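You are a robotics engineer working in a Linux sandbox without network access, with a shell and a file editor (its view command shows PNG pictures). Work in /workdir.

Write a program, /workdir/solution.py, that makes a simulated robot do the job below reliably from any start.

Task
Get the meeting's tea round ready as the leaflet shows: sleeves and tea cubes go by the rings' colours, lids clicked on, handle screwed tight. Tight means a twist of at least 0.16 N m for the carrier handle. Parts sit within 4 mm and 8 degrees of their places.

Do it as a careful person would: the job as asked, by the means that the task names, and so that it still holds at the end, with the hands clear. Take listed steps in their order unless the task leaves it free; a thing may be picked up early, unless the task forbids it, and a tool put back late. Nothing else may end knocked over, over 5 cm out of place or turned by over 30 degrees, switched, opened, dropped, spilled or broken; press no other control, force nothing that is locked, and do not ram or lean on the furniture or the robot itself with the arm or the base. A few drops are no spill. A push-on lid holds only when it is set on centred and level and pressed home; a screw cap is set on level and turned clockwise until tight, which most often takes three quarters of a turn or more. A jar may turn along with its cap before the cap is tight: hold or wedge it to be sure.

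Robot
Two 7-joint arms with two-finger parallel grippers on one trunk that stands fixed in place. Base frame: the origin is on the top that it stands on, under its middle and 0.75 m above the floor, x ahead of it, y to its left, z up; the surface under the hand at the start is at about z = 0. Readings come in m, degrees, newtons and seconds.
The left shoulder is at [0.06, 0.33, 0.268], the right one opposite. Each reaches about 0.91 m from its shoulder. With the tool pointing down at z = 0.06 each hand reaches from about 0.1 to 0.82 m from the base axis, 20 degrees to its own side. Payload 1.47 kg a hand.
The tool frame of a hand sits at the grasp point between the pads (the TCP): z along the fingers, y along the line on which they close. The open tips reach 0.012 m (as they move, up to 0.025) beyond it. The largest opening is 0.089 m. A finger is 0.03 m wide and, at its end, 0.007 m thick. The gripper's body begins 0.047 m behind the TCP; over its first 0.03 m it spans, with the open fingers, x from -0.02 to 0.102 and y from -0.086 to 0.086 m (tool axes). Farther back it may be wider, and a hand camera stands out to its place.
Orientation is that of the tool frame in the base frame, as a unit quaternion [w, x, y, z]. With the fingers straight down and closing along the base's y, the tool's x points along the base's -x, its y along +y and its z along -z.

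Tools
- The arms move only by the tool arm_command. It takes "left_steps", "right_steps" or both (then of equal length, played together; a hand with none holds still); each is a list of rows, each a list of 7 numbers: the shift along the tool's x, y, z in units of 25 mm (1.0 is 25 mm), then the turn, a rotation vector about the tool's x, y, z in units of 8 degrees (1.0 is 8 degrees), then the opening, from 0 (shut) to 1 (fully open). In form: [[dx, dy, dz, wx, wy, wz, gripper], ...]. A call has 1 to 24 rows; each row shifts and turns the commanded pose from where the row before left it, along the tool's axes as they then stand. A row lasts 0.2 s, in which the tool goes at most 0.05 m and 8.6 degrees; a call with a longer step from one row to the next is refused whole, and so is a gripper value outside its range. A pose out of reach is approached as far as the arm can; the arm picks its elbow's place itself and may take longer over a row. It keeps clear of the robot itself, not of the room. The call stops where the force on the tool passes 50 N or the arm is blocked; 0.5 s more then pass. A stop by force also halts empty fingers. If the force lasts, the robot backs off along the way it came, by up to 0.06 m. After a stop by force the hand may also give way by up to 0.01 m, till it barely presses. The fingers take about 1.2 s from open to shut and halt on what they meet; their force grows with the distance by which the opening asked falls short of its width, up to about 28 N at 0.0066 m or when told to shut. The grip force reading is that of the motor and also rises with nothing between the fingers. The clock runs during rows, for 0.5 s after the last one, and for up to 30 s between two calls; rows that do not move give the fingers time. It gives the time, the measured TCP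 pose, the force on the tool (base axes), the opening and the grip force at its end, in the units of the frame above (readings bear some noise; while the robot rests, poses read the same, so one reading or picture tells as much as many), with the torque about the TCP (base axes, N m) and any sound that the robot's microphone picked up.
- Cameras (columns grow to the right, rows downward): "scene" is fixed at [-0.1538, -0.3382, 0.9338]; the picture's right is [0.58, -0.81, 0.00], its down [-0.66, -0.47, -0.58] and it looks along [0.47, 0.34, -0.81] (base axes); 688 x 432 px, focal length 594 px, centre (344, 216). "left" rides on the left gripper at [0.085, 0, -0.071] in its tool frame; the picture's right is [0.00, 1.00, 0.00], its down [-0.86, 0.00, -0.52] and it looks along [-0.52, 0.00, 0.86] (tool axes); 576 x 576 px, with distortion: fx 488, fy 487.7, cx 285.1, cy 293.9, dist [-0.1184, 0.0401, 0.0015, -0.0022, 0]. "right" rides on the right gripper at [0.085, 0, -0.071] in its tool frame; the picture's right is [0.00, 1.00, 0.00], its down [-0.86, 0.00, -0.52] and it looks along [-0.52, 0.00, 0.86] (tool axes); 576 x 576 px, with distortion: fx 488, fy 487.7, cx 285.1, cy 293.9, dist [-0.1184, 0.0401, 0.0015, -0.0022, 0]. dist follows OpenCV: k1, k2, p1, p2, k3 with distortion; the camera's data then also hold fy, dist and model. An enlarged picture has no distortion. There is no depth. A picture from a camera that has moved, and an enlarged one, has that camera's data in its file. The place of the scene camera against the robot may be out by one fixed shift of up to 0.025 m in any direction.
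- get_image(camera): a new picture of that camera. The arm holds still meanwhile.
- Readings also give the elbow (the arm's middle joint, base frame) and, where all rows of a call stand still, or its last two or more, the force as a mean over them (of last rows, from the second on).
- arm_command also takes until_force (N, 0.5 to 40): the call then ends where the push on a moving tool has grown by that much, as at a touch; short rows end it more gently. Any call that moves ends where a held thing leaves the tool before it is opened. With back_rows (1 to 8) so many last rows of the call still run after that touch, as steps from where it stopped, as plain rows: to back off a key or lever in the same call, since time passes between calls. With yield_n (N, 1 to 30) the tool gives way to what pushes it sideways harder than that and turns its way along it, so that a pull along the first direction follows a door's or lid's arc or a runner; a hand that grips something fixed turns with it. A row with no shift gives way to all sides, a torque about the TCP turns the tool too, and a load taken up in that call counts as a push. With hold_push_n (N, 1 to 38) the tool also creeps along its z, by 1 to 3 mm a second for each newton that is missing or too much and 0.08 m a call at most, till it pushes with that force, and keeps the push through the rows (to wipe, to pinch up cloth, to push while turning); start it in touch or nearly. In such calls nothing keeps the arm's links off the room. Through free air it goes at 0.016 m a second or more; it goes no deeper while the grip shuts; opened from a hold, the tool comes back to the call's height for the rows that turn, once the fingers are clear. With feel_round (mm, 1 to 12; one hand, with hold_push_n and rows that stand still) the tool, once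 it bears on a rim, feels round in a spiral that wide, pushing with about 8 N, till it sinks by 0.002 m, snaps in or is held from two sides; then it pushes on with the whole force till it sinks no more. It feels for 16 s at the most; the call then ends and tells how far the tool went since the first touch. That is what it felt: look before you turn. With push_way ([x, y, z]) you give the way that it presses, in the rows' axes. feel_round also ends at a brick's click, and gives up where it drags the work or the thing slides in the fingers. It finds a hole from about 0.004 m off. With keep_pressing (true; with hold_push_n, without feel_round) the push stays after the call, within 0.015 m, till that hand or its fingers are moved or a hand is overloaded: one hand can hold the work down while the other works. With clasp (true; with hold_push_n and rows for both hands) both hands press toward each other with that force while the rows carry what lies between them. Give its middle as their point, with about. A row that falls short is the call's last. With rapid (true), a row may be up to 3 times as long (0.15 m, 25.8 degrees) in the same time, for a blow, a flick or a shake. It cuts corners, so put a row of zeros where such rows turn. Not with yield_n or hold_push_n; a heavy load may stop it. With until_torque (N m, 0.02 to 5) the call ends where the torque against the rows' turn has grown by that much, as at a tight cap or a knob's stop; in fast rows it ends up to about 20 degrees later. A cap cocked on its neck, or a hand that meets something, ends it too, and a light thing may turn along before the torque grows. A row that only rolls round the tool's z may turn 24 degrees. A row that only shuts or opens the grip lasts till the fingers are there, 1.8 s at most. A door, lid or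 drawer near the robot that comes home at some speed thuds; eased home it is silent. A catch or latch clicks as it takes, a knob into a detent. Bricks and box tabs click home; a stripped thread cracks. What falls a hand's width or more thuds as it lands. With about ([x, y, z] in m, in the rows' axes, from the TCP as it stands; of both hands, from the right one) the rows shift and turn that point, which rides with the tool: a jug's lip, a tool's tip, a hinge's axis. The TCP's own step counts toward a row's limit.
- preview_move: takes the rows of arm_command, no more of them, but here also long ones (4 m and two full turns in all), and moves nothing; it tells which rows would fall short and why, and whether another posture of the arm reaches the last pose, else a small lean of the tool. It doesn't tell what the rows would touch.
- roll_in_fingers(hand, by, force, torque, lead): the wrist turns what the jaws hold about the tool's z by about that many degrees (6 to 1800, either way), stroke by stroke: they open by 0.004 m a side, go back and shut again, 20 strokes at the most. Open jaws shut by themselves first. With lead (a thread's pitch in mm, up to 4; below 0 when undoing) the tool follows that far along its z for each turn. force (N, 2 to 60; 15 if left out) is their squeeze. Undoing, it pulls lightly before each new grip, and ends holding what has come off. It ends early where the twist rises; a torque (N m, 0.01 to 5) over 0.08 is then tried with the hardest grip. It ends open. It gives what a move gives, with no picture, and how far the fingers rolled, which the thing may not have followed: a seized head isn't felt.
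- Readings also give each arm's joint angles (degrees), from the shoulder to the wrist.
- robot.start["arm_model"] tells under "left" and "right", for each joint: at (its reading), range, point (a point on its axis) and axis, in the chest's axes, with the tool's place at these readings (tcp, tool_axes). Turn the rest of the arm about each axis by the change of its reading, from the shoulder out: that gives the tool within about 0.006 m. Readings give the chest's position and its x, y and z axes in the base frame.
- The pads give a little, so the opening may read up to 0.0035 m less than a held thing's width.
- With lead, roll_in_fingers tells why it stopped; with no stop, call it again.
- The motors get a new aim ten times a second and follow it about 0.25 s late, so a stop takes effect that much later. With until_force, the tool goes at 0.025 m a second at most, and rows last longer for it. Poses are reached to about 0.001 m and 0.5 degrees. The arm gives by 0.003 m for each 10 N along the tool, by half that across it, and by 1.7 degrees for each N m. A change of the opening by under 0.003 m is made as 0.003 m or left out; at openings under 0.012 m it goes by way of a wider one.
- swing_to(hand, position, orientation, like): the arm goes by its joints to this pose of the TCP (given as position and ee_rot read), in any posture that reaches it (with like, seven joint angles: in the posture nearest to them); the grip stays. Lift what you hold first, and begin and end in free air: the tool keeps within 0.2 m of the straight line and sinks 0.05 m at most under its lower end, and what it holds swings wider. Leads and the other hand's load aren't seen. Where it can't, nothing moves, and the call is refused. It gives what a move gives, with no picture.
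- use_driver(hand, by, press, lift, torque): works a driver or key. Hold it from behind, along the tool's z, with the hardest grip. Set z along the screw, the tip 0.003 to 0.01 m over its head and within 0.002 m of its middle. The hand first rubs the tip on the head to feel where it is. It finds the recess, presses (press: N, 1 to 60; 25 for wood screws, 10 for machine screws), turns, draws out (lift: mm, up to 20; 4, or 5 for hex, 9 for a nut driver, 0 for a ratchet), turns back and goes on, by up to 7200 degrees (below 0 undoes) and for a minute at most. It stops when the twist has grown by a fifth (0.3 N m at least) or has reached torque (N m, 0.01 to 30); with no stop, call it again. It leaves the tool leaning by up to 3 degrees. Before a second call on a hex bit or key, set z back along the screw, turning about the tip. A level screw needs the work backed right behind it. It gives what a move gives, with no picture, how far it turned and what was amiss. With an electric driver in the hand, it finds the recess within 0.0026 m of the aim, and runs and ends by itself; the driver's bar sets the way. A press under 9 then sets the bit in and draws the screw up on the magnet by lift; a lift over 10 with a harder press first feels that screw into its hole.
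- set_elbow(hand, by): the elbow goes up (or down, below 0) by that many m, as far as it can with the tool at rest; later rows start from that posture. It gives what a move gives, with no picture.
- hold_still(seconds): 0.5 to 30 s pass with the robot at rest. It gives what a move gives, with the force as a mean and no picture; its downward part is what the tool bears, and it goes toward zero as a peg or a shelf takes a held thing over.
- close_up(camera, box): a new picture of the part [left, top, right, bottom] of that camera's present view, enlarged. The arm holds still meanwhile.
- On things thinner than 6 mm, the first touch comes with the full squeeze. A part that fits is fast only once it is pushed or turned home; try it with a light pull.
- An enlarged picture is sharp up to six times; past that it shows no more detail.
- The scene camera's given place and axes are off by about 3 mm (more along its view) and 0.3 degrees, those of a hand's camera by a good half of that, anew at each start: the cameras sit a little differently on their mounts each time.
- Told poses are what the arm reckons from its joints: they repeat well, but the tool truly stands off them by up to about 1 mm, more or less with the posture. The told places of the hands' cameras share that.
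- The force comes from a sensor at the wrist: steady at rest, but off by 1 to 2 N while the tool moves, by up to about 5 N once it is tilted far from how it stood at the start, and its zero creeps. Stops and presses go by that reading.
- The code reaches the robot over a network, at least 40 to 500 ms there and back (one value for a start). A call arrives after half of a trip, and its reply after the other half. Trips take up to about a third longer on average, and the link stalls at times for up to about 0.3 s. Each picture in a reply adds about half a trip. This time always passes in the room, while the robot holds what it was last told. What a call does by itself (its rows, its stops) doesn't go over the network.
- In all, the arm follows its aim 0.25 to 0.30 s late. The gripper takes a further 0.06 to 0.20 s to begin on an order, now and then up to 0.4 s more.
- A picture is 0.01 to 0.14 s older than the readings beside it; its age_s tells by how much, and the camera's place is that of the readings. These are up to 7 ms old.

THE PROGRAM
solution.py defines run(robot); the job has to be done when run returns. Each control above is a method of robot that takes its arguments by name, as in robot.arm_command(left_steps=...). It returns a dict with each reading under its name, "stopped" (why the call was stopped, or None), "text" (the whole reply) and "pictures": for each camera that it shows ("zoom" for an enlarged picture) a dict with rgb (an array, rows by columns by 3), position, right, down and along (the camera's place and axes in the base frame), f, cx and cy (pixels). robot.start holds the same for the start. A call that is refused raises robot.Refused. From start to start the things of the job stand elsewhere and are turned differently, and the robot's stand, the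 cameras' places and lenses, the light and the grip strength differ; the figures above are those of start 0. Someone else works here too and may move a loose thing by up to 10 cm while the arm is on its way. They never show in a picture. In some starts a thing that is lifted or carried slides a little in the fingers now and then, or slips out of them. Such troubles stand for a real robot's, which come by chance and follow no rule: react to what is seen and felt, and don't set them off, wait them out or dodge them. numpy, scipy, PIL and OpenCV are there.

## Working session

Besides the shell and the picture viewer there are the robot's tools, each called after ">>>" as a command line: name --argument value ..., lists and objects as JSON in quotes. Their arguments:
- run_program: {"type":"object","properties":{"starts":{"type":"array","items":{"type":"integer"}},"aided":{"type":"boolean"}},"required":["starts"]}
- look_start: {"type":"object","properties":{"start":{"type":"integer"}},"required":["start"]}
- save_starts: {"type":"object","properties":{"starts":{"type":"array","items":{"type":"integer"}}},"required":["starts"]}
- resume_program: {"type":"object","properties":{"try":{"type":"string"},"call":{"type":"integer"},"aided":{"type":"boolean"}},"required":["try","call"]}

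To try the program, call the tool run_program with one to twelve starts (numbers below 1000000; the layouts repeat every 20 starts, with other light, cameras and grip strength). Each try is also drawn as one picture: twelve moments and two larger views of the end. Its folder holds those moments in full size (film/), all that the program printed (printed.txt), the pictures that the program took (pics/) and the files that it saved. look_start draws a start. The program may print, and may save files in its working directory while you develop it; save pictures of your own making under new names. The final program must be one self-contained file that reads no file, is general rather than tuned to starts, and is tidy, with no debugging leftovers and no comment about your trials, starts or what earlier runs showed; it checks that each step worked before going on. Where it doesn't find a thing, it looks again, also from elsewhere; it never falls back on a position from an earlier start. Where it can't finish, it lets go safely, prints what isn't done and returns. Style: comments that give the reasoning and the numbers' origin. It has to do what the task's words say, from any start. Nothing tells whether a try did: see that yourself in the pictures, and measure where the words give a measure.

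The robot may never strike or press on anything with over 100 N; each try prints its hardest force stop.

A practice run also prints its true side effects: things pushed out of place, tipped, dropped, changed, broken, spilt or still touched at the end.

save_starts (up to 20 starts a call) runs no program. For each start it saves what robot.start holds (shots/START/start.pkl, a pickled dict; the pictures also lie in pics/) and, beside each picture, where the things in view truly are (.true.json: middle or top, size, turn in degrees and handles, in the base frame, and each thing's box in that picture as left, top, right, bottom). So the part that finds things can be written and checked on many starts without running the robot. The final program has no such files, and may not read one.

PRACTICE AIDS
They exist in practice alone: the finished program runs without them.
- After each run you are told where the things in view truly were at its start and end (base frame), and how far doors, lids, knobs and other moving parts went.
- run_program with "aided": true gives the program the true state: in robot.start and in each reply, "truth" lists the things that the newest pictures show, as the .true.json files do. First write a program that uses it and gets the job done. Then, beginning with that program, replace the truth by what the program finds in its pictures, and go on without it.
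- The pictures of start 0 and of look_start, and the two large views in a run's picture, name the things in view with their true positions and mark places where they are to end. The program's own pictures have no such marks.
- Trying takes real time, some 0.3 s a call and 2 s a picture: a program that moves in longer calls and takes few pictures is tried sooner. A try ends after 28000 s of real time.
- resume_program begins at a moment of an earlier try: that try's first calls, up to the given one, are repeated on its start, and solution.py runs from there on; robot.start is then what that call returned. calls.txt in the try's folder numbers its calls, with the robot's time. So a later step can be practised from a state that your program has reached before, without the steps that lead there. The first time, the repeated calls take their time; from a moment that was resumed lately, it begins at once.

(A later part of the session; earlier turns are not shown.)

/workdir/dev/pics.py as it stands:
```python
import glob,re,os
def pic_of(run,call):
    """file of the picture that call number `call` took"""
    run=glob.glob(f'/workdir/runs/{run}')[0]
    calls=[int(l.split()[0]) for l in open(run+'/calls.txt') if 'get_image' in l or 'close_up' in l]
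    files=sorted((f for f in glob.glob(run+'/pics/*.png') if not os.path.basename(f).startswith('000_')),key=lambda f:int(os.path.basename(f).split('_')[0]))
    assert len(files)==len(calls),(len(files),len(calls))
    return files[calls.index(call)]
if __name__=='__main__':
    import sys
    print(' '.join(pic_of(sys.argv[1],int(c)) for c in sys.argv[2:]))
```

>>> run_program --starts '[240,260,280,300,320,340]' --aided true

```text
start 240: the program ran to its end; ended at 488 s after 413 calls; force stops 0; side effects: none; picture: runs/014_start240/film.png
truly, at the start (base frame, m): green cup sleeve middle [0.357, 0.21, 0.022], turned -90.0 degrees; small tea cup middle [0.452, 0.305, 0.038], turned -90.0 degrees; green tea cube middle [0.288, -0.171, 0.02], turned 130.0 degrees; red cup sleeve middle [0.452, -0.11, 0.022], turned -90.0 degrees; small tea cup middle [0.237, -0.317, 0.038], turned 61.0 degrees; red tea cube middle [0.21, 0.183, 0.02], turned -133.0 degrees; yellow cup sleeve middle [0.357, -0.11, 0.022], turned -90.0 degrees; small tea cup middle [0.357, 0.305, 0.038], turned -90.0 degrees; yellow tea cube middle [0.247, 0.338, 0.02], turned 25.0 degrees; blue cup sleeve middle [0.452, 0.21, 0.022], turned -90.0 degrees; small tea cup middle [0.439, -0.192, 0.038], turned 75.0 degrees; blue tea cube middle [0.229, -0.119, 0.02], turned 124.0 degrees; room card middle [0.222, 0.1, 0.031], turned -90.0 degrees; cup lid middle [0.452, 0.4, 0.017], turned -90.0 degrees; cup lid middle [0.482, -0.305, 0.017], turned 180.0 degrees; cup lid middle [0.345, 0.388, 0.017], turned -179.0 degrees
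truly, at the end (base frame, m): green cup sleeve middle [0.352, 0.201, 0.022], turned -86.0 degrees; small tea cup middle [0.452, 0.305, 0.038], turned -86.0 degrees; green tea cube middle [0.288, -0.171, 0.02], turned 130.0 degrees; red cup sleeve middle [0.457, -0.122, 0.022], turned -81.0 degrees; small tea cup middle [0.237, -0.317, 0.038], turned 61.0 degrees; red tea cube middle [0.21, 0.183, 0.02], turned -133.0 degrees; yellow cup sleeve middle [0.376, -0.131, 0.022], turned -84.0 degrees; small tea cup middle [0.357, 0.305, 0.038], turned -90.0 degrees; yellow tea cube middle [0.247, 0.338, 0.02], turned 25.0 degrees; blue cup sleeve middle [0.449, 0.211, 0.022], turned -91.0 degrees; small tea cup middle [0.439, -0.195, 0.038], turned 70.0 degrees; blue tea cube middle [0.229, -0.119, 0.02], turned 124.0 degrees; room card middle [0.222, 0.1, 0.031], turned -90.0 degrees; cup lid middle [0.452, 0.4, 0.017], turned -90.0 degrees; cup lid middle [0.482, -0.305, 0.017], turned 180.0 degrees; cup lid middle [0.345, 0.388, 0.017], turned -179.0 degrees

start 260: the program ran to its end; ended at 530 s after 511 calls; force stops 0; side effects: none; picture: runs/014_start260/film.png
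truly, at the start (base frame, m): green cup sleeve middle [0.357, 0.21, 0.022], turned -90.0 degrees; small tea cup middle [0.452, 0.305, 0.038], turned -90.0 degrees; green tea cube middle [0.288, -0.171, 0.02], turned 130.0 degrees; red cup sleeve middle [0.452, -0.11, 0.022], turned -90.0 degrees; small tea cup middle [0.237, -0.317, 0.038], turned 61.0 degrees; red tea cube middle [0.21, 0.183, 0.02], turned -133.0 degrees; yellow cup sleeve middle [0.357, -0.11, 0.022], turned -90.0 degrees; small tea cup middle [0.357, 0.305, 0.038], turned -90.0 degrees; yellow tea cube middle [0.247, 0.338, 0.02], turned 25.0 degrees; blue cup sleeve middle [0.452, 0.21, 0.022], turned -90.0 degrees; small tea cup middle [0.439, -0.192, 0.038], turned 75.0 degrees; blue tea cube middle [0.229, -0.119, 0.02], turned 124.0 degrees; room card middle [0.222, 0.1, 0.031], turned -90.0 degrees; cup lid middle [0.452, 0.4, 0.017], turned -90.0 degrees; cup lid middle [0.482, -0.305, 0.017], turned 180.0 degrees; cup lid middle [0.345, 0.388, 0.017], turned -179.0 degrees
truly, at the end (base frame, m): green cup sleeve middle [0.359, 0.211, 0.022], turned -88.0 degrees; small tea cup middle [0.454, 0.306, 0.038], turned -88.0 degrees; green tea cube middle [0.288, -0.171, 0.02], turned 130.0 degrees; red cup sleeve middle [0.453, -0.111, 0.022], turned -88.0 degrees; small tea cup middle [0.237, -0.317, 0.038], turned 61.0 degrees; red tea cube middle [0.21, 0.183, 0.02], turned -133.0 degrees; yellow cup sleeve middle [0.369, -0.136, 0.022], turned -92.0 degrees; small tea cup middle [0.36, 0.307, 0.038], turned -84.0 degrees; yellow tea cube middle [0.247, 0.338, 0.02], turned 25.0 degrees; blue cup sleeve middle [0.457, 0.206, 0.022], turned -90.0 degrees; small tea cup middle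 [0.439, -0.192, 0.038], turned 75.0 degrees; blue tea cube middle [0.229, -0.119, 0.02], turned 124.0 degrees; room card middle [0.222, 0.1, 0.031], turned -90.0 degrees; cup lid middle [0.452, 0.4, 0.017], turned -90.0 degrees; cup lid middle [0.482, -0.305, 0.017], turned 180.0 degrees; cup lid middle [0.345, 0.388, 0.017], turned -179.0 degrees

start 280: the program ran to its end; ended at 525 s after 491 calls; force stops 0; side effects: none; picture: runs/014_start280/film.png
truly, at the start (base frame, m): green cup sleeve middle [0.357, 0.21, 0.022], turned -90.0 degrees; small tea cup middle [0.452, 0.305, 0.038], turned -90.0 degrees; green tea cube middle [0.288, -0.171, 0.02], turned 130.0 degrees; red cup sleeve middle [0.452, -0.11, 0.022], turned -90.0 degrees; small tea cup middle [0.237, -0.317, 0.038], turned 61.0 degrees; red tea cube middle [0.21, 0.183, 0.02], turned -133.0 degrees; yellow cup sleeve middle [0.357, -0.11, 0.022], turned -90.0 degrees; small tea cup middle [0.357, 0.305, 0.038], turned -90.0 degrees; yellow tea cube middle [0.247, 0.338, 0.02], turned 25.0 degrees; blue cup sleeve middle [0.452, 0.21, 0.022], turned -90.0 degrees; small tea cup middle [0.439, -0.192, 0.038], turned 75.0 degrees; blue tea cube middle [0.229, -0.119, 0.02], turned 124.0 degrees; room card middle [0.222, 0.1, 0.031], turned -90.0 degrees; cup lid middle [0.452, 0.4, 0.017], turned -90.0 degrees; cup lid middle [0.482, -0.305, 0.017], turned 180.0 degrees; cup lid middle [0.345, 0.388, 0.017], turned -179.0 degrees
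truly, at the end (base frame, m): green cup sleeve middle [0.349, 0.211, 0.022], turned -88.0 degrees; small tea cup middle [0.46, 0.302, 0.038], turned -88.0 degrees; green tea cube middle [0.288, -0.171, 0.02], turned 130.0 degrees; red cup sleeve middle [0.453, -0.11, 0.022], turned -89.0 degrees; small tea cup middle [0.237, -0.317, 0.038], turned 61.0 degrees; red tea cube middle [0.21, 0.183, 0.02], turned -133.0 degrees; yellow cup sleeve middle [0.356, -0.111, 0.022], turned -91.0 degrees; small tea cup middle [0.359, 0.305, 0.038], turned -90.0 degrees; yellow tea cube middle [0.247, 0.338, 0.02], turned 25.0 degrees; blue cup sleeve middle [0.451, 0.209, 0.022], turned -91.0 degrees; small tea cup middle [0.439, -0.192, 0.038], turned 75.0 degrees; blue tea cube middle [0.229, -0.119, 0.02], turned 124.0 degrees; room card middle [0.222, 0.1, 0.031], turned -90.0 degrees; cup lid middle [0.452, 0.4, 0.017], turned -90.0 degrees; cup lid middle [0.482, -0.305, 0.017], turned 180.0 degrees; cup lid middle [0.345, 0.388, 0.017], turned -179.0 degrees

start 300: the program ran to its end; ended at 576 s after 491 calls; force stops 0; side effects: none; picture: runs/014_start300/film.png
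truly, at the start (base frame, m): green cup sleeve middle [0.357, 0.21, 0.022], turned -90.0 degrees; small tea cup middle [0.452, 0.305, 0.038], turned -90.0 degrees; green tea cube middle [0.288, -0.171, 0.02], turned 130.0 degrees; red cup sleeve middle [0.452, -0.11, 0.022], turned -90.0 degrees; small tea cup middle [0.237, -0.317, 0.038], turned 61.0 degrees; red tea cube middle [0.21, 0.183, 0.02], turned -133.0 degrees; yellow cup sleeve middle [0.357, -0.11, 0.022], turned -90.0 degrees; small tea cup middle [0.357, 0.305, 0.038], turned -90.0 degrees; yellow tea cube middle [0.247, 0.338, 0.02], turned 25.0 degrees; blue cup sleeve middle [0.452, 0.21, 0.022], turned -90.0 degrees; small tea cup middle [0.439, -0.192, 0.038], turned 75.0 degrees; blue tea cube middle [0.229, -0.119, 0.02], turned 124.0 degrees; room card middle [0.222, 0.1, 0.031], turned -90.0 degrees; cup lid middle [0.452, 0.4, 0.017], turned -90.0 degrees; cup lid middle [0.482, -0.305, 0.017], turned 180.0 degrees; cup lid middle [0.345, 0.388, 0.017], turned -179.0 degrees
truly, at the end (base frame, m): green cup sleeve middle [0.357, 0.206, 0.022], turned -91.0 degrees; small tea cup middle [0.454, 0.309, 0.038], turned -78.0 degrees; green tea cube middle [0.288, -0.171, 0.02], turned 130.0 degrees; red cup sleeve middle [0.431, -0.088, 0.022], turned -91.0 degrees; small tea cup middle [0.237, -0.317, 0.038], turned 61.0 degrees; red tea cube middle [0.21, 0.183, 0.02], turned -133.0 degrees; yellow cup sleeve middle [0.356, -0.11, 0.022], turned -91.0 degrees; small tea cup middle [0.359, 0.307, 0.038], turned -87.0 degrees; yellow tea cube middle [0.247, 0.338, 0.02], turned 25.0 degrees; blue cup sleeve middle [0.453, 0.213, 0.022], turned -89.0 degrees; small tea cup middle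 [0.439, -0.192, 0.038], turned 75.0 degrees; blue tea cube middle [0.229, -0.119, 0.02], turned 124.0 degrees; room card middle [0.222, 0.1, 0.031], turned -90.0 degrees; cup lid middle [0.452, 0.4, 0.017], turned -90.0 degrees; cup lid middle [0.482, -0.305, 0.017], turned 180.0 degrees; cup lid middle [0.345, 0.388, 0.017], turned -179.0 degrees

start 320: the program ran to its end; ended at 463 s after 343 calls; force stops 0; side effects: none; picture: runs/014_start320/film.png
truly, at the start (base frame, m): green cup sleeve middle [0.357, 0.21, 0.022], turned -90.0 degrees; small tea cup middle [0.452, 0.305, 0.038], turned -90.0 degrees; green tea cube middle [0.288, -0.171, 0.02], turned 130.0 degrees; red cup sleeve middle [0.452, -0.11, 0.022], turned -90.0 degrees; small tea cup middle [0.237, -0.317, 0.038], turned 61.0 degrees; red tea cube middle [0.21, 0.183, 0.02], turned -133.0 degrees; yellow cup sleeve middle [0.357, -0.11, 0.022], turned -90.0 degrees; small tea cup middle [0.357, 0.305, 0.038], turned -90.0 degrees; yellow tea cube middle [0.247, 0.338, 0.02], turned 25.0 degrees; blue cup sleeve middle [0.452, 0.21, 0.022], turned -90.0 degrees; small tea cup middle [0.439, -0.192, 0.038], turned 75.0 degrees; blue tea cube middle [0.229, -0.119, 0.02], turned 124.0 degrees; room card middle [0.222, 0.1, 0.031], turned -90.0 degrees; cup lid middle [0.452, 0.4, 0.017], turned -90.0 degrees; cup lid middle [0.482, -0.305, 0.017], turned 180.0 degrees; cup lid middle [0.345, 0.388, 0.017], turned -179.0 degrees
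truly, at the end (base frame, m): green cup sleeve middle [0.356, 0.204, 0.022], turned -95.0 degrees; small tea cup middle [0.452, 0.305, 0.038], turned -90.0 degrees; green tea cube middle [0.288, -0.171, 0.02], turned 130.0 degrees; red cup sleeve middle [0.456, -0.115, 0.022], turned -88.0 degrees; small tea cup middle [0.237, -0.317, 0.038], turned 61.0 degrees; red tea cube middle [0.21, 0.183, 0.02], turned -133.0 degrees; yellow cup sleeve middle [0.36, -0.114, 0.022], turned -94.0 degrees; small tea cup middle [0.357, 0.305, 0.038], turned -90.0 degrees; yellow tea cube middle [0.247, 0.338, 0.02], turned 25.0 degrees; blue cup sleeve middle [0.451, 0.212, 0.022], turned -84.0 degrees; small tea cup middle [0.439, -0.192, 0.038], turned 75.0 degrees; blue tea cube middle [0.229, -0.119, 0.02], turned 124.0 degrees; room card middle [0.222, 0.1, 0.031], turned -90.0 degrees; cup lid middle [0.452, 0.4, 0.017], turned -90.0 degrees; cup lid middle [0.482, -0.305, 0.017], turned 180.0 degrees; cup lid middle [0.345, 0.388, 0.017], turned -179.0 degrees

start 340: the program ran to its end; ended at 583 s after 533 calls; force stops 1, the hardest at 50 N; side effects: none; picture: runs/014_start340/film.png
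truly, at the start (base frame, m): green cup sleeve middle [0.357, 0.21, 0.022], turned -90.0 degrees; small tea cup middle [0.452, 0.305, 0.038], turned -90.0 degrees; green tea cube middle [0.288, -0.171, 0.02], turned 131.0 degrees; red cup sleeve middle [0.452, -0.11, 0.022], turned -90.0 degrees; small tea cup middle [0.237, -0.317, 0.038], turned 61.0 degrees; red tea cube middle [0.21, 0.183, 0.02], turned -133.0 degrees; yellow cup sleeve middle [0.357, -0.11, 0.022], turned -90.0 degrees; small tea cup middle [0.357, 0.305, 0.038], turned -90.0 degrees; yellow tea cube middle [0.247, 0.338, 0.02], turned 25.0 degrees; blue cup sleeve middle [0.452, 0.21, 0.022], turned -90.0 degrees; small tea cup middle [0.439, -0.192, 0.038], turned 75.0 degrees; blue tea cube middle [0.229, -0.119, 0.02], turned 124.0 degrees; room card middle [0.222, 0.1, 0.031], turned -90.0 degrees; cup lid middle [0.452, 0.4, 0.017], turned -90.0 degrees; cup lid middle [0.482, -0.305, 0.017], turned -180.0 degrees; cup lid middle [0.345, 0.388, 0.017], turned -179.0 degrees
truly, at the end (base frame, m): green cup sleeve middle [0.353, 0.202, 0.022], turned -90.0 degrees; small tea cup middle [0.454, 0.311, 0.038], turned -93.0 degrees; green tea cube middle [0.288, -0.171, 0.02], turned 130.0 degrees; red cup sleeve middle [0.45, -0.111, 0.022], turned -87.0 degrees; small tea cup middle [0.237, -0.317, 0.038], turned 61.0 degrees; red tea cube middle [0.21, 0.183, 0.02], turned -133.0 degrees; yellow cup sleeve middle [0.356, -0.109, 0.022], turned -87.0 degrees; small tea cup middle [0.357, 0.305, 0.038], turned -90.0 degrees; yellow tea cube middle [0.247, 0.338, 0.02], turned 25.0 degrees; blue cup sleeve middle [0.454, 0.213, 0.022], turned -92.0 degrees; small tea cup middle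 [0.438, -0.193, 0.038], turned 72.0 degrees; blue tea cube middle [0.229, -0.119, 0.02], turned 124.0 degrees; room card middle [0.222, 0.1, 0.031], turned -90.0 degrees; cup lid middle [0.452, 0.4, 0.017], turned -90.0 degrees; cup lid middle [0.345, 0.388, 0.017], turned -179.0 degrees; cup lid middle [0.352, -0.251, 0.017], turned 0.0 degrees
```

```bash
cd /workdir && for s in 240 260 280 300 320 340; do grep "cycle\|odd\|strategy" runs/014_start$s/trace.txt | awk '{$1="";$2="";print}' | sed 's/in-grip/r/; s/ after/ a/; s/tilt /t/; s/sleeve/s/; s/cup/c/' | awk '{printf "%s |", $0; if (NR%2==0) print ""}' | sed 's/  */ /g' ; echo; done | cut -c1-140
```

```text
 A [-3] | A c 0 59.2 gf 1.0 r 0.97 dz -1.9 t0 a 1 |
 A c 1 57.5 gf 1.8 r 0.955 dz 1.2 t0 a 1 | A c 2 59.5 gf 0.6 r 0.985 dz -0.8 t0 a 1 |
 A c 3 57.1 gf 1.7 r 0.97 dz 0.2 t0 a 1 | A c 4 59.5 gf 1.5 r 1 dz -1.3 t0 a 1 |
 A c 5 56.8 gf 1.8 r 0.97 dz -0.6 t0 a 1 | A c 6 59.2 gf 1.4 r 1 dz -1.2 t0 a 1 |
 A s 0 57.1 gf 1.0 r 0.985 dz 0.6 t0 a 1 | A s 1 57.5 gf 1.0 r 0.985 dz -0.1 t0 a 1 |
 A s 2 56.8! 56.8 gf 0.1 r 1 dz -19.5 t0 a 0.985 | |
 A s 0 55.1 gf 16.8 lift! r 1 dz -18.8 t0 a 0.9 | A s 1 57.1 gf 0.0 r 1 dz -9.2 t0 a 0.97 |
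 A s 2 57.1 gf 0.0 r 0.94 dz -20.6 t0 a 0.955 | A s 3 56.8 gf 0.1 r 0.92 dz -23.6 t0 a 1 |
 A s 4 56.8 gf 0.1 r 1 dz -19.4 t0 a 0.955 | A s 5 56.8 gf 0.0 r 0.92 dz -19.9 t0 a 0.985 |
 A s 6 56.8 gf 0.1 r 0.985 dz -19.5 t0 a 1 | A s 0 57.5 gf 1.1 r 0.985 dz 1.0 t0 a 1 |
 A s 1 57.1 gf 1.4 r 0.985 dz -0.9 t0 a 1 | A s 2 57.5 gf 0.4 r 0.985 dz -0.5 t0 a 1 |
 A s 3 56.8! 56.8 gf 0.1 r 0.985 dz -20.2 t0 a 0.955 | |
 A s 0 58.1! 57.5 gf 2.1 r 0.985 dz 0.5 t0 a 1 | A s 1 58.1! 57.5 gf 0.8 r 0.985 dz -0.6 t0 a 1 |
 A s 2 57.1 gf 0.8 r 0.97 dz 0.5 t0 a 1 | A s 3 57.5 gf 0.9 r 0.985 dz 0.3 t0 a 1 |
 A s 4 58.8! 57.1 gf 1.3 r 0.985 dz -0.3 t0 a 1 | A s 5 57.1! 57.1 gf 0.3 r 0.97 dz -0.1 t0 a 0.97 |
 A s 6 57.1 gf 0.0 r 0.97 dz 0.0 t0 a 0.97 | A c 0 60.5! 60.5 gf 0.0 r 0.9 dz -18.8 t0 a 1 |
 A c 1 56.8 gf 1.6 r 0.955 dz -1.6 t0 a 0.985 | A c 2 59.2 gf 0.9 r 0.985 dz 0.6 t0 a 1 |
 A c 3 57.5 gf 1.3 r 0.97 dz -0.2 t0 a 0.985 | A c 4 59.2 gf 1.2 r 1 dz -1.8 t0 a 1 |
 A c 5 57.5 gf 0.0 lift! r 0.94 dz -2.0 t0 a 1 | A c 6 59.5 gf 0.5 r 1 dz -0.8 t0 a 1 |

 B [1.5, -1.5] | B s 0 62.0 59.2 gf 0.8 r 1 dz 2.2 t0 a 1 |
 B s 1 61.2 58.4 gf 1.0 r 0.985 dz -1.3 t0 a 1 | B s 2 61.2 58.8 gf 0.7 r 1 dz -0.7 t0 a 1 |
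 B s 3 61.6 59.2 gf 0.9 r 1 dz -0.1 t0 a 1 | B s 4 62.0 59.2 gf 0.2 r 1 dz -0.2 t0 a 1 |
 B s 5 62.0 59.2 gf 0.1 r 1 dz 0.3 t0 a 1 | B s 6 61.2 58.4 gf 0.8 r 1 dz 0.4 t0 a 1 |
 B s 0 61.2 58.8 gf 1.0 r 0.985 dz 0.2 t0 a 1 | B s 1 61.6 58.8 gf 0.0 r 0.985 dz -0.6 t0 a 1 |
 B s 2 62.0 56.4 gf 14.3 lift! r 1 dz -19.3 t0 a 0.97 | B s 3 61.6 58.8 gf 0.0 r 0.92 dz -20.1 t0 a 0.92 |
 B s 4 61.2 58.4 gf 0.1 r 0.97 dz -13.5 t0 a 0.985 | B s 5 61.2 58.4 gf 0.1 r 0.955 dz -20.0 t0 a 0.92 |
 B s 6 61.2 58.4 gf 0.0 r 0.985 dz -20.3 t0 a 0.985 | B s 0 62.0 59.2 gf 0.6 r 1 dz 1.3 t0 a 1 |
 B s 1 62.0 58.4 gf 0.2 r 1 dz -0.7 t0 a 1 | B s 2 61.2 58.8 gf 1.2 r 1 dz -0.2 t0 a 1 |
 B s 3 61.6 58.8 gf 0.7 r 1 dz -0.9 t0 a 1 | B s 4 61.6 59.2 gf 0.8 r 1 dz -0.3 t0 a 1 |
 B s 5 62.0 58.8 gf 0.0 r 1 dz 0.3 t0 a 1 | B s 6 62.0 59.2 gf 0.2 r 1 dz -0.1 t0 a 1 |
 B s 0 62.0 58.8 gf 0.1 r 0.9 dz -19.4 t0 a 1 | B s 1 61.2 58.4 gf 0.2 r 0.985 dz 6.8 t0 a 1 |
 B s 2 61.6 58.8 gf 0.2 r 1 dz 0.3 t0 a 1 | B s 3 61.6 58.8 gf 0.2 r 1 dz 0.0 t0 a 1 |
 B s 4 61.6 58.8 gf 0.1 r 1 dz -1.1 t0 a 1 | B s 5 61.6 58.8 gf 0.0 r 1 dz 0.0 t0 a 1 |
 B s 6 61.6 58.8 gf 0.1 r 1 dz -2.7 t1 a 1 | B c 0 63.6 60.8 gf 0.2 r 1 dz 0.5 t0 a 1 |
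 B c 1 64.0 68.0! 58.8 gf 0.9 r 0.97 dz -0.2 t0 a 1 | B c 2 64.0 60.8 gf 0.0 r 0.97 dz -19.7 t0 a 1 |
 B c 3 63.2 58.8 gf 1.5 r 1 dz 7.2 t0 a 0.955 | B c 4 63.6 60.8 gf 0.0 r 0.9 dz -20.1 t0 a 1 |
 B c 5 63.6 59.2 gf 1.3 r 1 dz -0.5 t0 a 1 | B c 6 63.2 60.1 gf 0.1 r 0.955 dz -19.8 t0 a 1 |
 B c 0 63.2 60.1 gf 0.0 r 0.92 dz -20.5 t0 a 1 | B c 1 63.2 58.8 gf 1.0 r 0.985 dz -0.8 t0 a 1 |
 B c 2 63.6 60.5 gf 0.0 r 0.94 dz -19.1 t0 a 1 | B c 3 63.6 58.8 gf 1.0 r 0.97 dz 0.5 t0 a 1 |
 B c 4 64.0 60.8 gf 0.1 r 1 dz -19.0 t0 a 1 | B c 5 63.6 59.2 gf 1.3 r 1 dz 7.2 t0 a 0.94 |
 B c 6 64.0 60.8 gf 0.1 r 0.97 dz -19.9 t0 a 1 |
 C [1, -2] | C s 0 60.8 58.4 gf 0.5 r 1 dz 0.3 t0 a 1 |
 C s 1 61.1 58.4 gf 0.2 r 1 dz -0.1 t0 a 1 | C s 2 61.1 58.9 gf 0.4 r 1 dz -0.2 t0 a 1 |
 C s 3 60.5 57.9 gf 0.4 r 1 dz 0.0 t0 a 1 | C s 4 60.8 58.4 gf 1.0 r 1 dz -0.8 t0 a 1 |
 C s 5 61.1 58.9 gf 1.5 r 1 dz -0.2 t0 a 1 | C s 6 60.5 57.9 gf 1.1 r 1 dz -0.1 t0 a 1 |
 C s 0 60.8 57.9 gf 0.5 r 1 dz 0.6 t0 a 1 | C s 1 61.1 58.4 gf 0.0 r 1 dz -0.1 t0 a 1 |
 C s 2 61.1 58.4 gf 0.5 r 1 dz -0.4 t0 a 1 | C s 3 61.6 58.9 gf 0.5 r 1 dz -0.4 t0 a 1 |
 C s 4 60.8 57.9 gf 0.7 r 1 dz -0.7 t0 a 1 | C s 5 60.8 57.9 gf 0.4 r 1 dz -0.2 t0 a 1 |
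 C s 6 61.1 58.9 gf 1.3 r 1 dz -0.1 t0 a 1 | C s 0 60.8 58.4 gf 0.6 r 0.985 dz 1.0 t0 a 1 |
 C s 1 61.1 58.4 gf 1.0 r 0.985 dz -0.4 t0 a 1 | C s 2 61.1 56.3 gf 13.5 lift! r 1 dz -20.3 t0 a 0.955 |
 C s 3 60.8 57.9 gf 0.1 r 0.92 dz -19.4 t0 a 0.955 | C s 4 60.8 57.9 gf 0.0 r 1 dz -20.2 t0 a 0.955 |
 C s 5 60.8 57.9 gf 0.0 r 0.9 dz -20.0 t0 a 0.955 | C s 6 60.8 57.9 gf 0.0 r 0.985 dz -19.6 t0 a 0.955 |
 C s 0 60.8 58.4 gf 0.6 r 0.985 dz 0.1 t0 a 1 | C s 1 61.1 66.4! 58.4 gf 0.8 r 0.985 dz 0.3 t0 a 0.985 |
 C s 2 61.1 58.4 gf 0.0 r 0.985 dz 0.4 t0 a 0.985 | C s 3 61.1 58.4 gf 0.1 r 0.97 dz -20.2 t0 a 0.985 |
 C s 4 61.1 58.4 gf 0.0 r 0.92 dz -19.8 t0 a 0.92 | |
 C c 0 63.2 60.5 gf 0.1 r 1 dz -19.5 t0 a 1 | C c 1 63.2 61.1 gf 0.1 lift! r 1 dz -1.6 t0 a 1 |
 C c 2 62.7 60.0 gf 0.0 r 0.985 dz -19.8 t0 a 0.97 | C c 3 62.7 58.4 gf 0.9 r 0.97 dz 9.1 t0 a 1 |
 C c 4 63.7 60.5 gf 0.0 r 0.955 dz -19.3 t0 a 1 | C c 5 63.7 58.4! 58.9 gf 1.1 r 0.985 dz -0.3 t0 a 1 |
 C c 6 62.4 59.5 gf 0.0 r 1 dz 0.7 t0 a 0.985 | C c 0 62.7 60.0 gf 1.0 r 0.985 dz 0.1 t0 a 1 |
 C c 1 62.7 58.4 gf 0.9 r 0.955 dz 0.4 t0 a 1 | C c 2 63.2 60.0 gf 0.1 r 1 dz -19.4 t0 a 1 |
 C c 3 63.2 58.9 gf 1.3 r 1 dz -1.3 t0 a 1 | C c 4 62.7 59.5 gf 0.0 r 1 dz -3.6 t0 a 1 |
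 C c 5 62.7 58.4 gf 0.8 r 0.985 dz -0.5 t0 a 1 | C c 6 63.2 60.0 gf 0.1 r 1 dz -19.9 t0 a 1 |

 D [0.5, -2.5] | D s 0 60.8 57.9 gf 0.1 r 0.97 dz -19.3 t0 a 0.955 |
 D s 1 60.8 57.9 gf 0.1 r 0.9 dz -19.9 t0 a 0.985 | D s 2 60.8 57.9 gf 0.0 r 0.92 dz -19.9 t0 a 0.9 |
 D s 3 60.8 57.9 gf 0.1 r 0.92 dz -20.1 t0 a 0.97 | D s 4 60.8 57.9 gf 0.0 r 0.955 dz -20.2 t0 a 0.92 |
 D s 5 60.8 57.9 gf 0.0 r 0.92 dz -19.4 t0 a 0.97 | D s 6 60.8 57.9 gf 0.1 r 0.985 dz -19.7 t0 a 0.97 |
 D s 0 60.8 65.9 gf 0.0 r 0.985 dz -0.3 t0 a 1 | D s 1 61.1 57.9 gf 1.7 r 0.97 dz 0.3 t0 a 1 |
 D s 2 60.8 58.4 gf 1.4 r 0.985 dz 0.0 t0 a 1 | D s 3 60.0 57.9 gf 2.3 r 0.97 dz 0.1 t0 a 1 |
 D s 4 60.5 58.4 gf 1.7 r 0.985 dz -0.1 t0 a 1 | D s 5 61.1 57.6 gf 7.5 r 0.97 dz -1.1 t0 a 1 |
 D s 6 60.8 58.4 gf 1.4 r 0.985 dz 0.0 t0 a 1 | D s 0 60.8 58.4 gf 0.8 r 1 dz 0.5 t0 a 1 |
 D s 1 60.0 57.6 gf 0.4 r 0.985 dz -0.4 t0 a 1 | D s 2 60.5 57.9 gf 0.8 r 0.985 dz 0.0 t0 a 1 |
 D s 3 60.8 58.4 gf 1.0 r 1 dz -1.2 t0 a 1 | D s 4 60.0 57.6 gf 1.1 r 0.985 dz -0.3 t0 a 1 |
 D s 5 60.8 57.9 gf 0.6 r 0.985 dz 0.5 t0 a 1 | D s 6 60.8 57.9 gf 0.4 r 1 dz -0.1 t0 a 1 |
 D s 0 60.0 57.6 gf 0.5 r 0.985 dz -0.5 t0 a 1 | D s 1 60.5 57.9 gf 1.2 r 0.985 dz 0.1 t0 a 1 |
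 D s 2 60.8 57.9 gf 0.9 r 1 dz 0.0 t0 a 1 | D s 3 60.8 55.7 gf 14.2 lift! r 0.955 dz -18.5 t0 a 0.985 |
 D s 4 60.5 57.6 gf 0.0 r 1 dz -20.2 t0 a 0.9 | |
 D c 0 62.1 59.5 gf 1.1 r 0.97 dz -1.2 t0 a 1 | D c 1 62.4 58.4 gf 2.0 r 0.94 dz -0.5 t0 a 0.985 |
 D c 2 62.1 59.5 gf 1.1 r 0.97 dz 0.6 t0 a 0.985 | D c 3 62.4 58.4 gf 1.4 r 0.955 dz 0.2 t0 a 0.985 |
 D c 4 63.2 57.6 gf 12.6 lift! r 0.985 dz -6.7 t0 a 0.985 | D c 5 62.7 63.7 gf 0.0 r 0.97 dz -0.8 t0 a 0.985 |
 D c 6 62.7 60.0 gf 0.0 r 0.955 dz -20.1 t0 a 1 | D c 0 62.4 59.5 gf 1.0 r 1 dz -1.2 t0 a 1 |
 D c 1 62.4 57.9 gf 1.1 r 0.955 dz 0.1 t0 a 1 | D c 2 62.7 60.0 gf 0.0 r 0.97 dz -8.1 t2 a 1 |
 D c 3 62.7 56.8 gf 10.5 r 1 dz -10.4 t0 a 1 | D c 4 62.7 59.5 gf 0.0 r 1 dz -0.7 t0 a 1 |
 D c 5 62.7 58.4 gf 1.2 r 0.985 dz -0.9 t0 a 1 | D c 6 62.1 59.5 gf 0.6 r 1 dz 0.4 t0 a 1 |

 E None | E s 0 5.9 gf 27.1 r 1 dz -0.4 t0 a 1 |
 E s 1 5.9 gf 27.2 r 1 dz -0.0 t1 a 1 | E s 2 6.4 gf 27.0 r 1 dz 0.2 t0 a 1 |
 E s 3 5.9 gf 27.6 r 1 dz -0.3 t0 a 1 | E s 4 5.9 gf 27.2 r 1 dz 0.0 t0 a 1 |
 E s 5 5.9 gf 27.2 r 1 dz -0.0 t0 a 1 | E s 6 5.9 gf 27.6 r 1 dz 0.4 t0 a 1 |
 E s 0 6.4 gf 27.2 r 1 dz 1.3 t1 a 1 | E s 1 6.4 gf 27.7 r 1 dz 0.2 t0 a 1 |
 E s 2 6.4 gf 27.0 r 1 dz -0.5 t0 a 1 | E s 3 6.4 gf 27.7 r 1 dz -0.2 t0 a 1 |
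 E s 4 6.4 gf 28.0 r 1 dz 0.4 t0 a 1 | E s 5 6.4 gf 27.5 r 1 dz -0.8 t1 a 1 |
 E s 6 6.4 gf 28.0 r 1 dz -0.7 t0 a 1 | E s 0 5.6 gf 26.9 r 1 dz 0.1 t0 a 1 |
 E s 1 5.6 gf 27.3 r 1 dz 0.2 t0 a 1 | E s 2 5.6 gf 26.8 r 1 dz -0.3 t0 a 0.985 |
 E s 3 5.6 gf 26.8 r 1 dz -0.0 t1 a 1 | E s 4 5.6 gf 26.7 r 1 dz 0.3 t0 a 1 |
 E s 5 6.4 gf 28.0 r 1 dz 0.6 t1 a 1 | E s 6 6.4 gf 27.1 r 1 dz -0.1 t0 a 1 |
 E s 0 5.9 gf 26.8 r 1 dz 1.2 t1 a 1 | E s 1 5.9 gf 27.7 r 1 dz -0.1 t0 a 1 |
 E s 2 5.6 gf 26.7 r 1 dz 0.3 t1 a 1 | E s 3 5.6 gf 27.1 r 1 dz 0.3 t0 a 1 |
 E s 4 5.6 gf 26.9 r 1 dz 0.4 t0 a 1 | E s 5 5.6 gf 27.1 r 1 dz 1.1 t0 a 1 |
 E s 6 5.6 gf 27.7 r 1 dz -0.5 t0 a 1 |
 F [3, 0, -3] | F c 0 64.7 62.0 59.3 gf 0.8 r 1 dz -0.6 t0 a 1 |
 F c 1 65.1 62.0 57.3 gf 1.7 r 0.955 dz -0.6 t0 a 1 | F c 2 64.7 62.0 59.3 gf 0.6 r 1 dz -0.6 t0 a 1 |
 F c 3 65.1 62.4 56.9 gf 1.6 r 0.955 dz 0.0 t0 a 1 | F c 4 65.5 62.4 59.7 gf 0.4 r 0.985 dz -0.3 t0 a 1 |
 F c 5 64.7 61.6 57.3 gf 1.0 r 0.97 dz -0.7 t0 a 1 | F c 6 65.1 62.0 59.7 gf 0.8 r 0.985 dz 0.0 t0 a 1 |
 F s 0 62.4 59.7 57.3 gf 1.5 r 0.97 dz 0.5 t0 a 1 | F s 1 62.8 60.1 57.7 gf 1.3 r 0.985 dz -1.1 t0 a 1 |
 F s 2 63.2 60.5 56.9 gf 2.4 r 0.97 dz -0.1 t0 a 1 | F s 3 63.2 60.5 56.6 gf 1.7 r 0.97 dz -1.0 t0 a 1 |
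 F s 4 63.2 60.1 56.6 gf 2.3 r 0.97 dz -0.9 t0 a 1 | F s 5 63.2 60.1 57.7 gf 0.9 r 0.985 dz 0.0 t0 a 1 |
 F s 6 63.2 60.5 56.9! 56.9 gf 0.0 r 0.985 dz -19.7 t0 a 0.97 | F s 0 62.8 59.7 57.3 gf 1.7 r 0.97 dz 0.3 t0 a 1 |
 F s 1 62.8 59.7 57.3 gf 1.2 r 0.97 dz 0.5 t0 a 1 | F s 2 63.2 60.1 57.7 gf 1.0 r 0.97 dz -0.6 t0 a 1 |
 F s 3 63.2 60.5 56.9 gf 1.7 r 0.97 dz -0.3 t0 a 1 | F s 4 62.4 59.7 56.9 gf 2.3 r 0.97 dz -0.7 t0 a 1 |
 F s 5 63.6 60.5 56.9 gf 2.4 r 0.97 dz 0.2 t0 a 1 | F s 6 63.2 60.5 56.9 gf 1.7 r 0.955 dz -1.0 t0 a 1 |
 F s 0 62.8 60.1 57.7 gf 1.4 r 0.97 dz 0.3 t0 a 1 | F s 1 63.2 60.5 56.9 gf 2.1 r 0.955 dz -0.8 t0 a 1 |
 F s 2 62.8 59.7 57.7 gf 1.2 r 0.97 dz 0.4 t0 a 1 | F s 3 63.2 60.1 56.9 gf 2.5 r 0.955 dz -0.8 t0 a 1 |
 F s 4 62.8 59.7 56.9 gf 1.8 r 0.955 dz -1.0 t0 a 1 | F s 5 62.8 59.7 56.9 gf 1.7 r 0.97 dz -1.3 t0 a 1 |
 F s 6 62.8 59.7 56.9 gf 2.2 r 0.97 dz -1.0 t0 a 1 | F s 0 62.8 59.7 56.9 gf 1.5 r 0.955 dz 0.3 t0 a 1 |
 F s 1 63.2 60.5 56.9 gf 3.0 r 0.955 dz 0.1 t0 a 1 | F s 2 63.2 60.5 57.3 gf 2.2 r 0.955 dz 0.2 t0 a 1 |
 F s 3 62.8 59.7 56.9 gf 2.1 r 0.955 dz -0.5 t0 a 1 | F s 4 63.6 60.5 56.9 gf 8.1 lift! r 0.985 dz -20.2 t0 a 0.955 |
 | F c 0 64.7 61.6 58.9 gf 0.6 r 0.985 dz -0.3 t0 a 1 |
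 F c 1 64.7 62.0 57.7 gf 1.2 r 0.97 dz 0.2 t0 a 1 | F c 2 65.1 62.4 59.7 gf 0.4 r 1 dz -0.1 t0 a 1 |
 F c 3 64.7 61.6 57.7 gf 1.2 r 0.955 dz -0.4 t0 a 1 | F c 4 65.1 62.0 59.7 gf 0.9 r 1 dz 0.6 t0 a 1 |
 F c 5 64.4 61.6 57.7 gf 1.5 r 0.955 dz -0.7 t0 a 1 | F c 6 65.1 62.0 59.7 gf 1.0 r 1 dz -0.3 t0 a 1 |
```

```bash
cd /workdir && grep -v "cycle\|left the tool" runs/014_start340/trace.txt | cut -c1-260 | tail -12
```

```text
  179   inspect#142 red sleeve 0.98 @[453, -110, 21] t0 err[0.6, 0.2, -0.7] tt0 
  260 plan yellow sleeve right cost0.0 lean0/0 roll2/2 open74 goal[358, -109] cpu0.1 call223
  262   inspect#226 yellow sleeve 0.97 @[357, -110, 21] t0 err[0.4, 0.3, -0.8] tt0 
  346 plan blue sleeve left cost0.5 lean0/0 roll-22/-22 open74 goal[453, 211] cpu0.1 call307
  351   inspect#310 blue sleeve 1.00 @[453, 211, 22] t0 err[0.6, 0.6, -0.4] tt0 
  434 plan green sleeve left cost0.1 lean0/0 roll-21/-21 open74 goal[358, 212] cpu0.1 call389
  436   inspect#392 green sleeve 1.00 @[358, 211, 21] t0 err[0.6, 0.6, -0.5] tt0 
  492    #445 arm_command {} | the force on the tool passed its limit at 50 N (the readings are from after the stop) | {} [360.6, 209.5, 46.5] w 0.0558 F [-1.0, -1.1, 6.6] M [-0.18, 0.16, 0.0]
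  495 odd
  496 plan cup left cost0.0 lean0/0 roll-14/-14 open76 goal[453, 306] cpu0.1 call450
  500   inspect#453 cup 0.94 @[453, 305, 38] t0 err[0.8, 0.5, -0.1] tt0 
  583 END real926 cpu32 mem242
```

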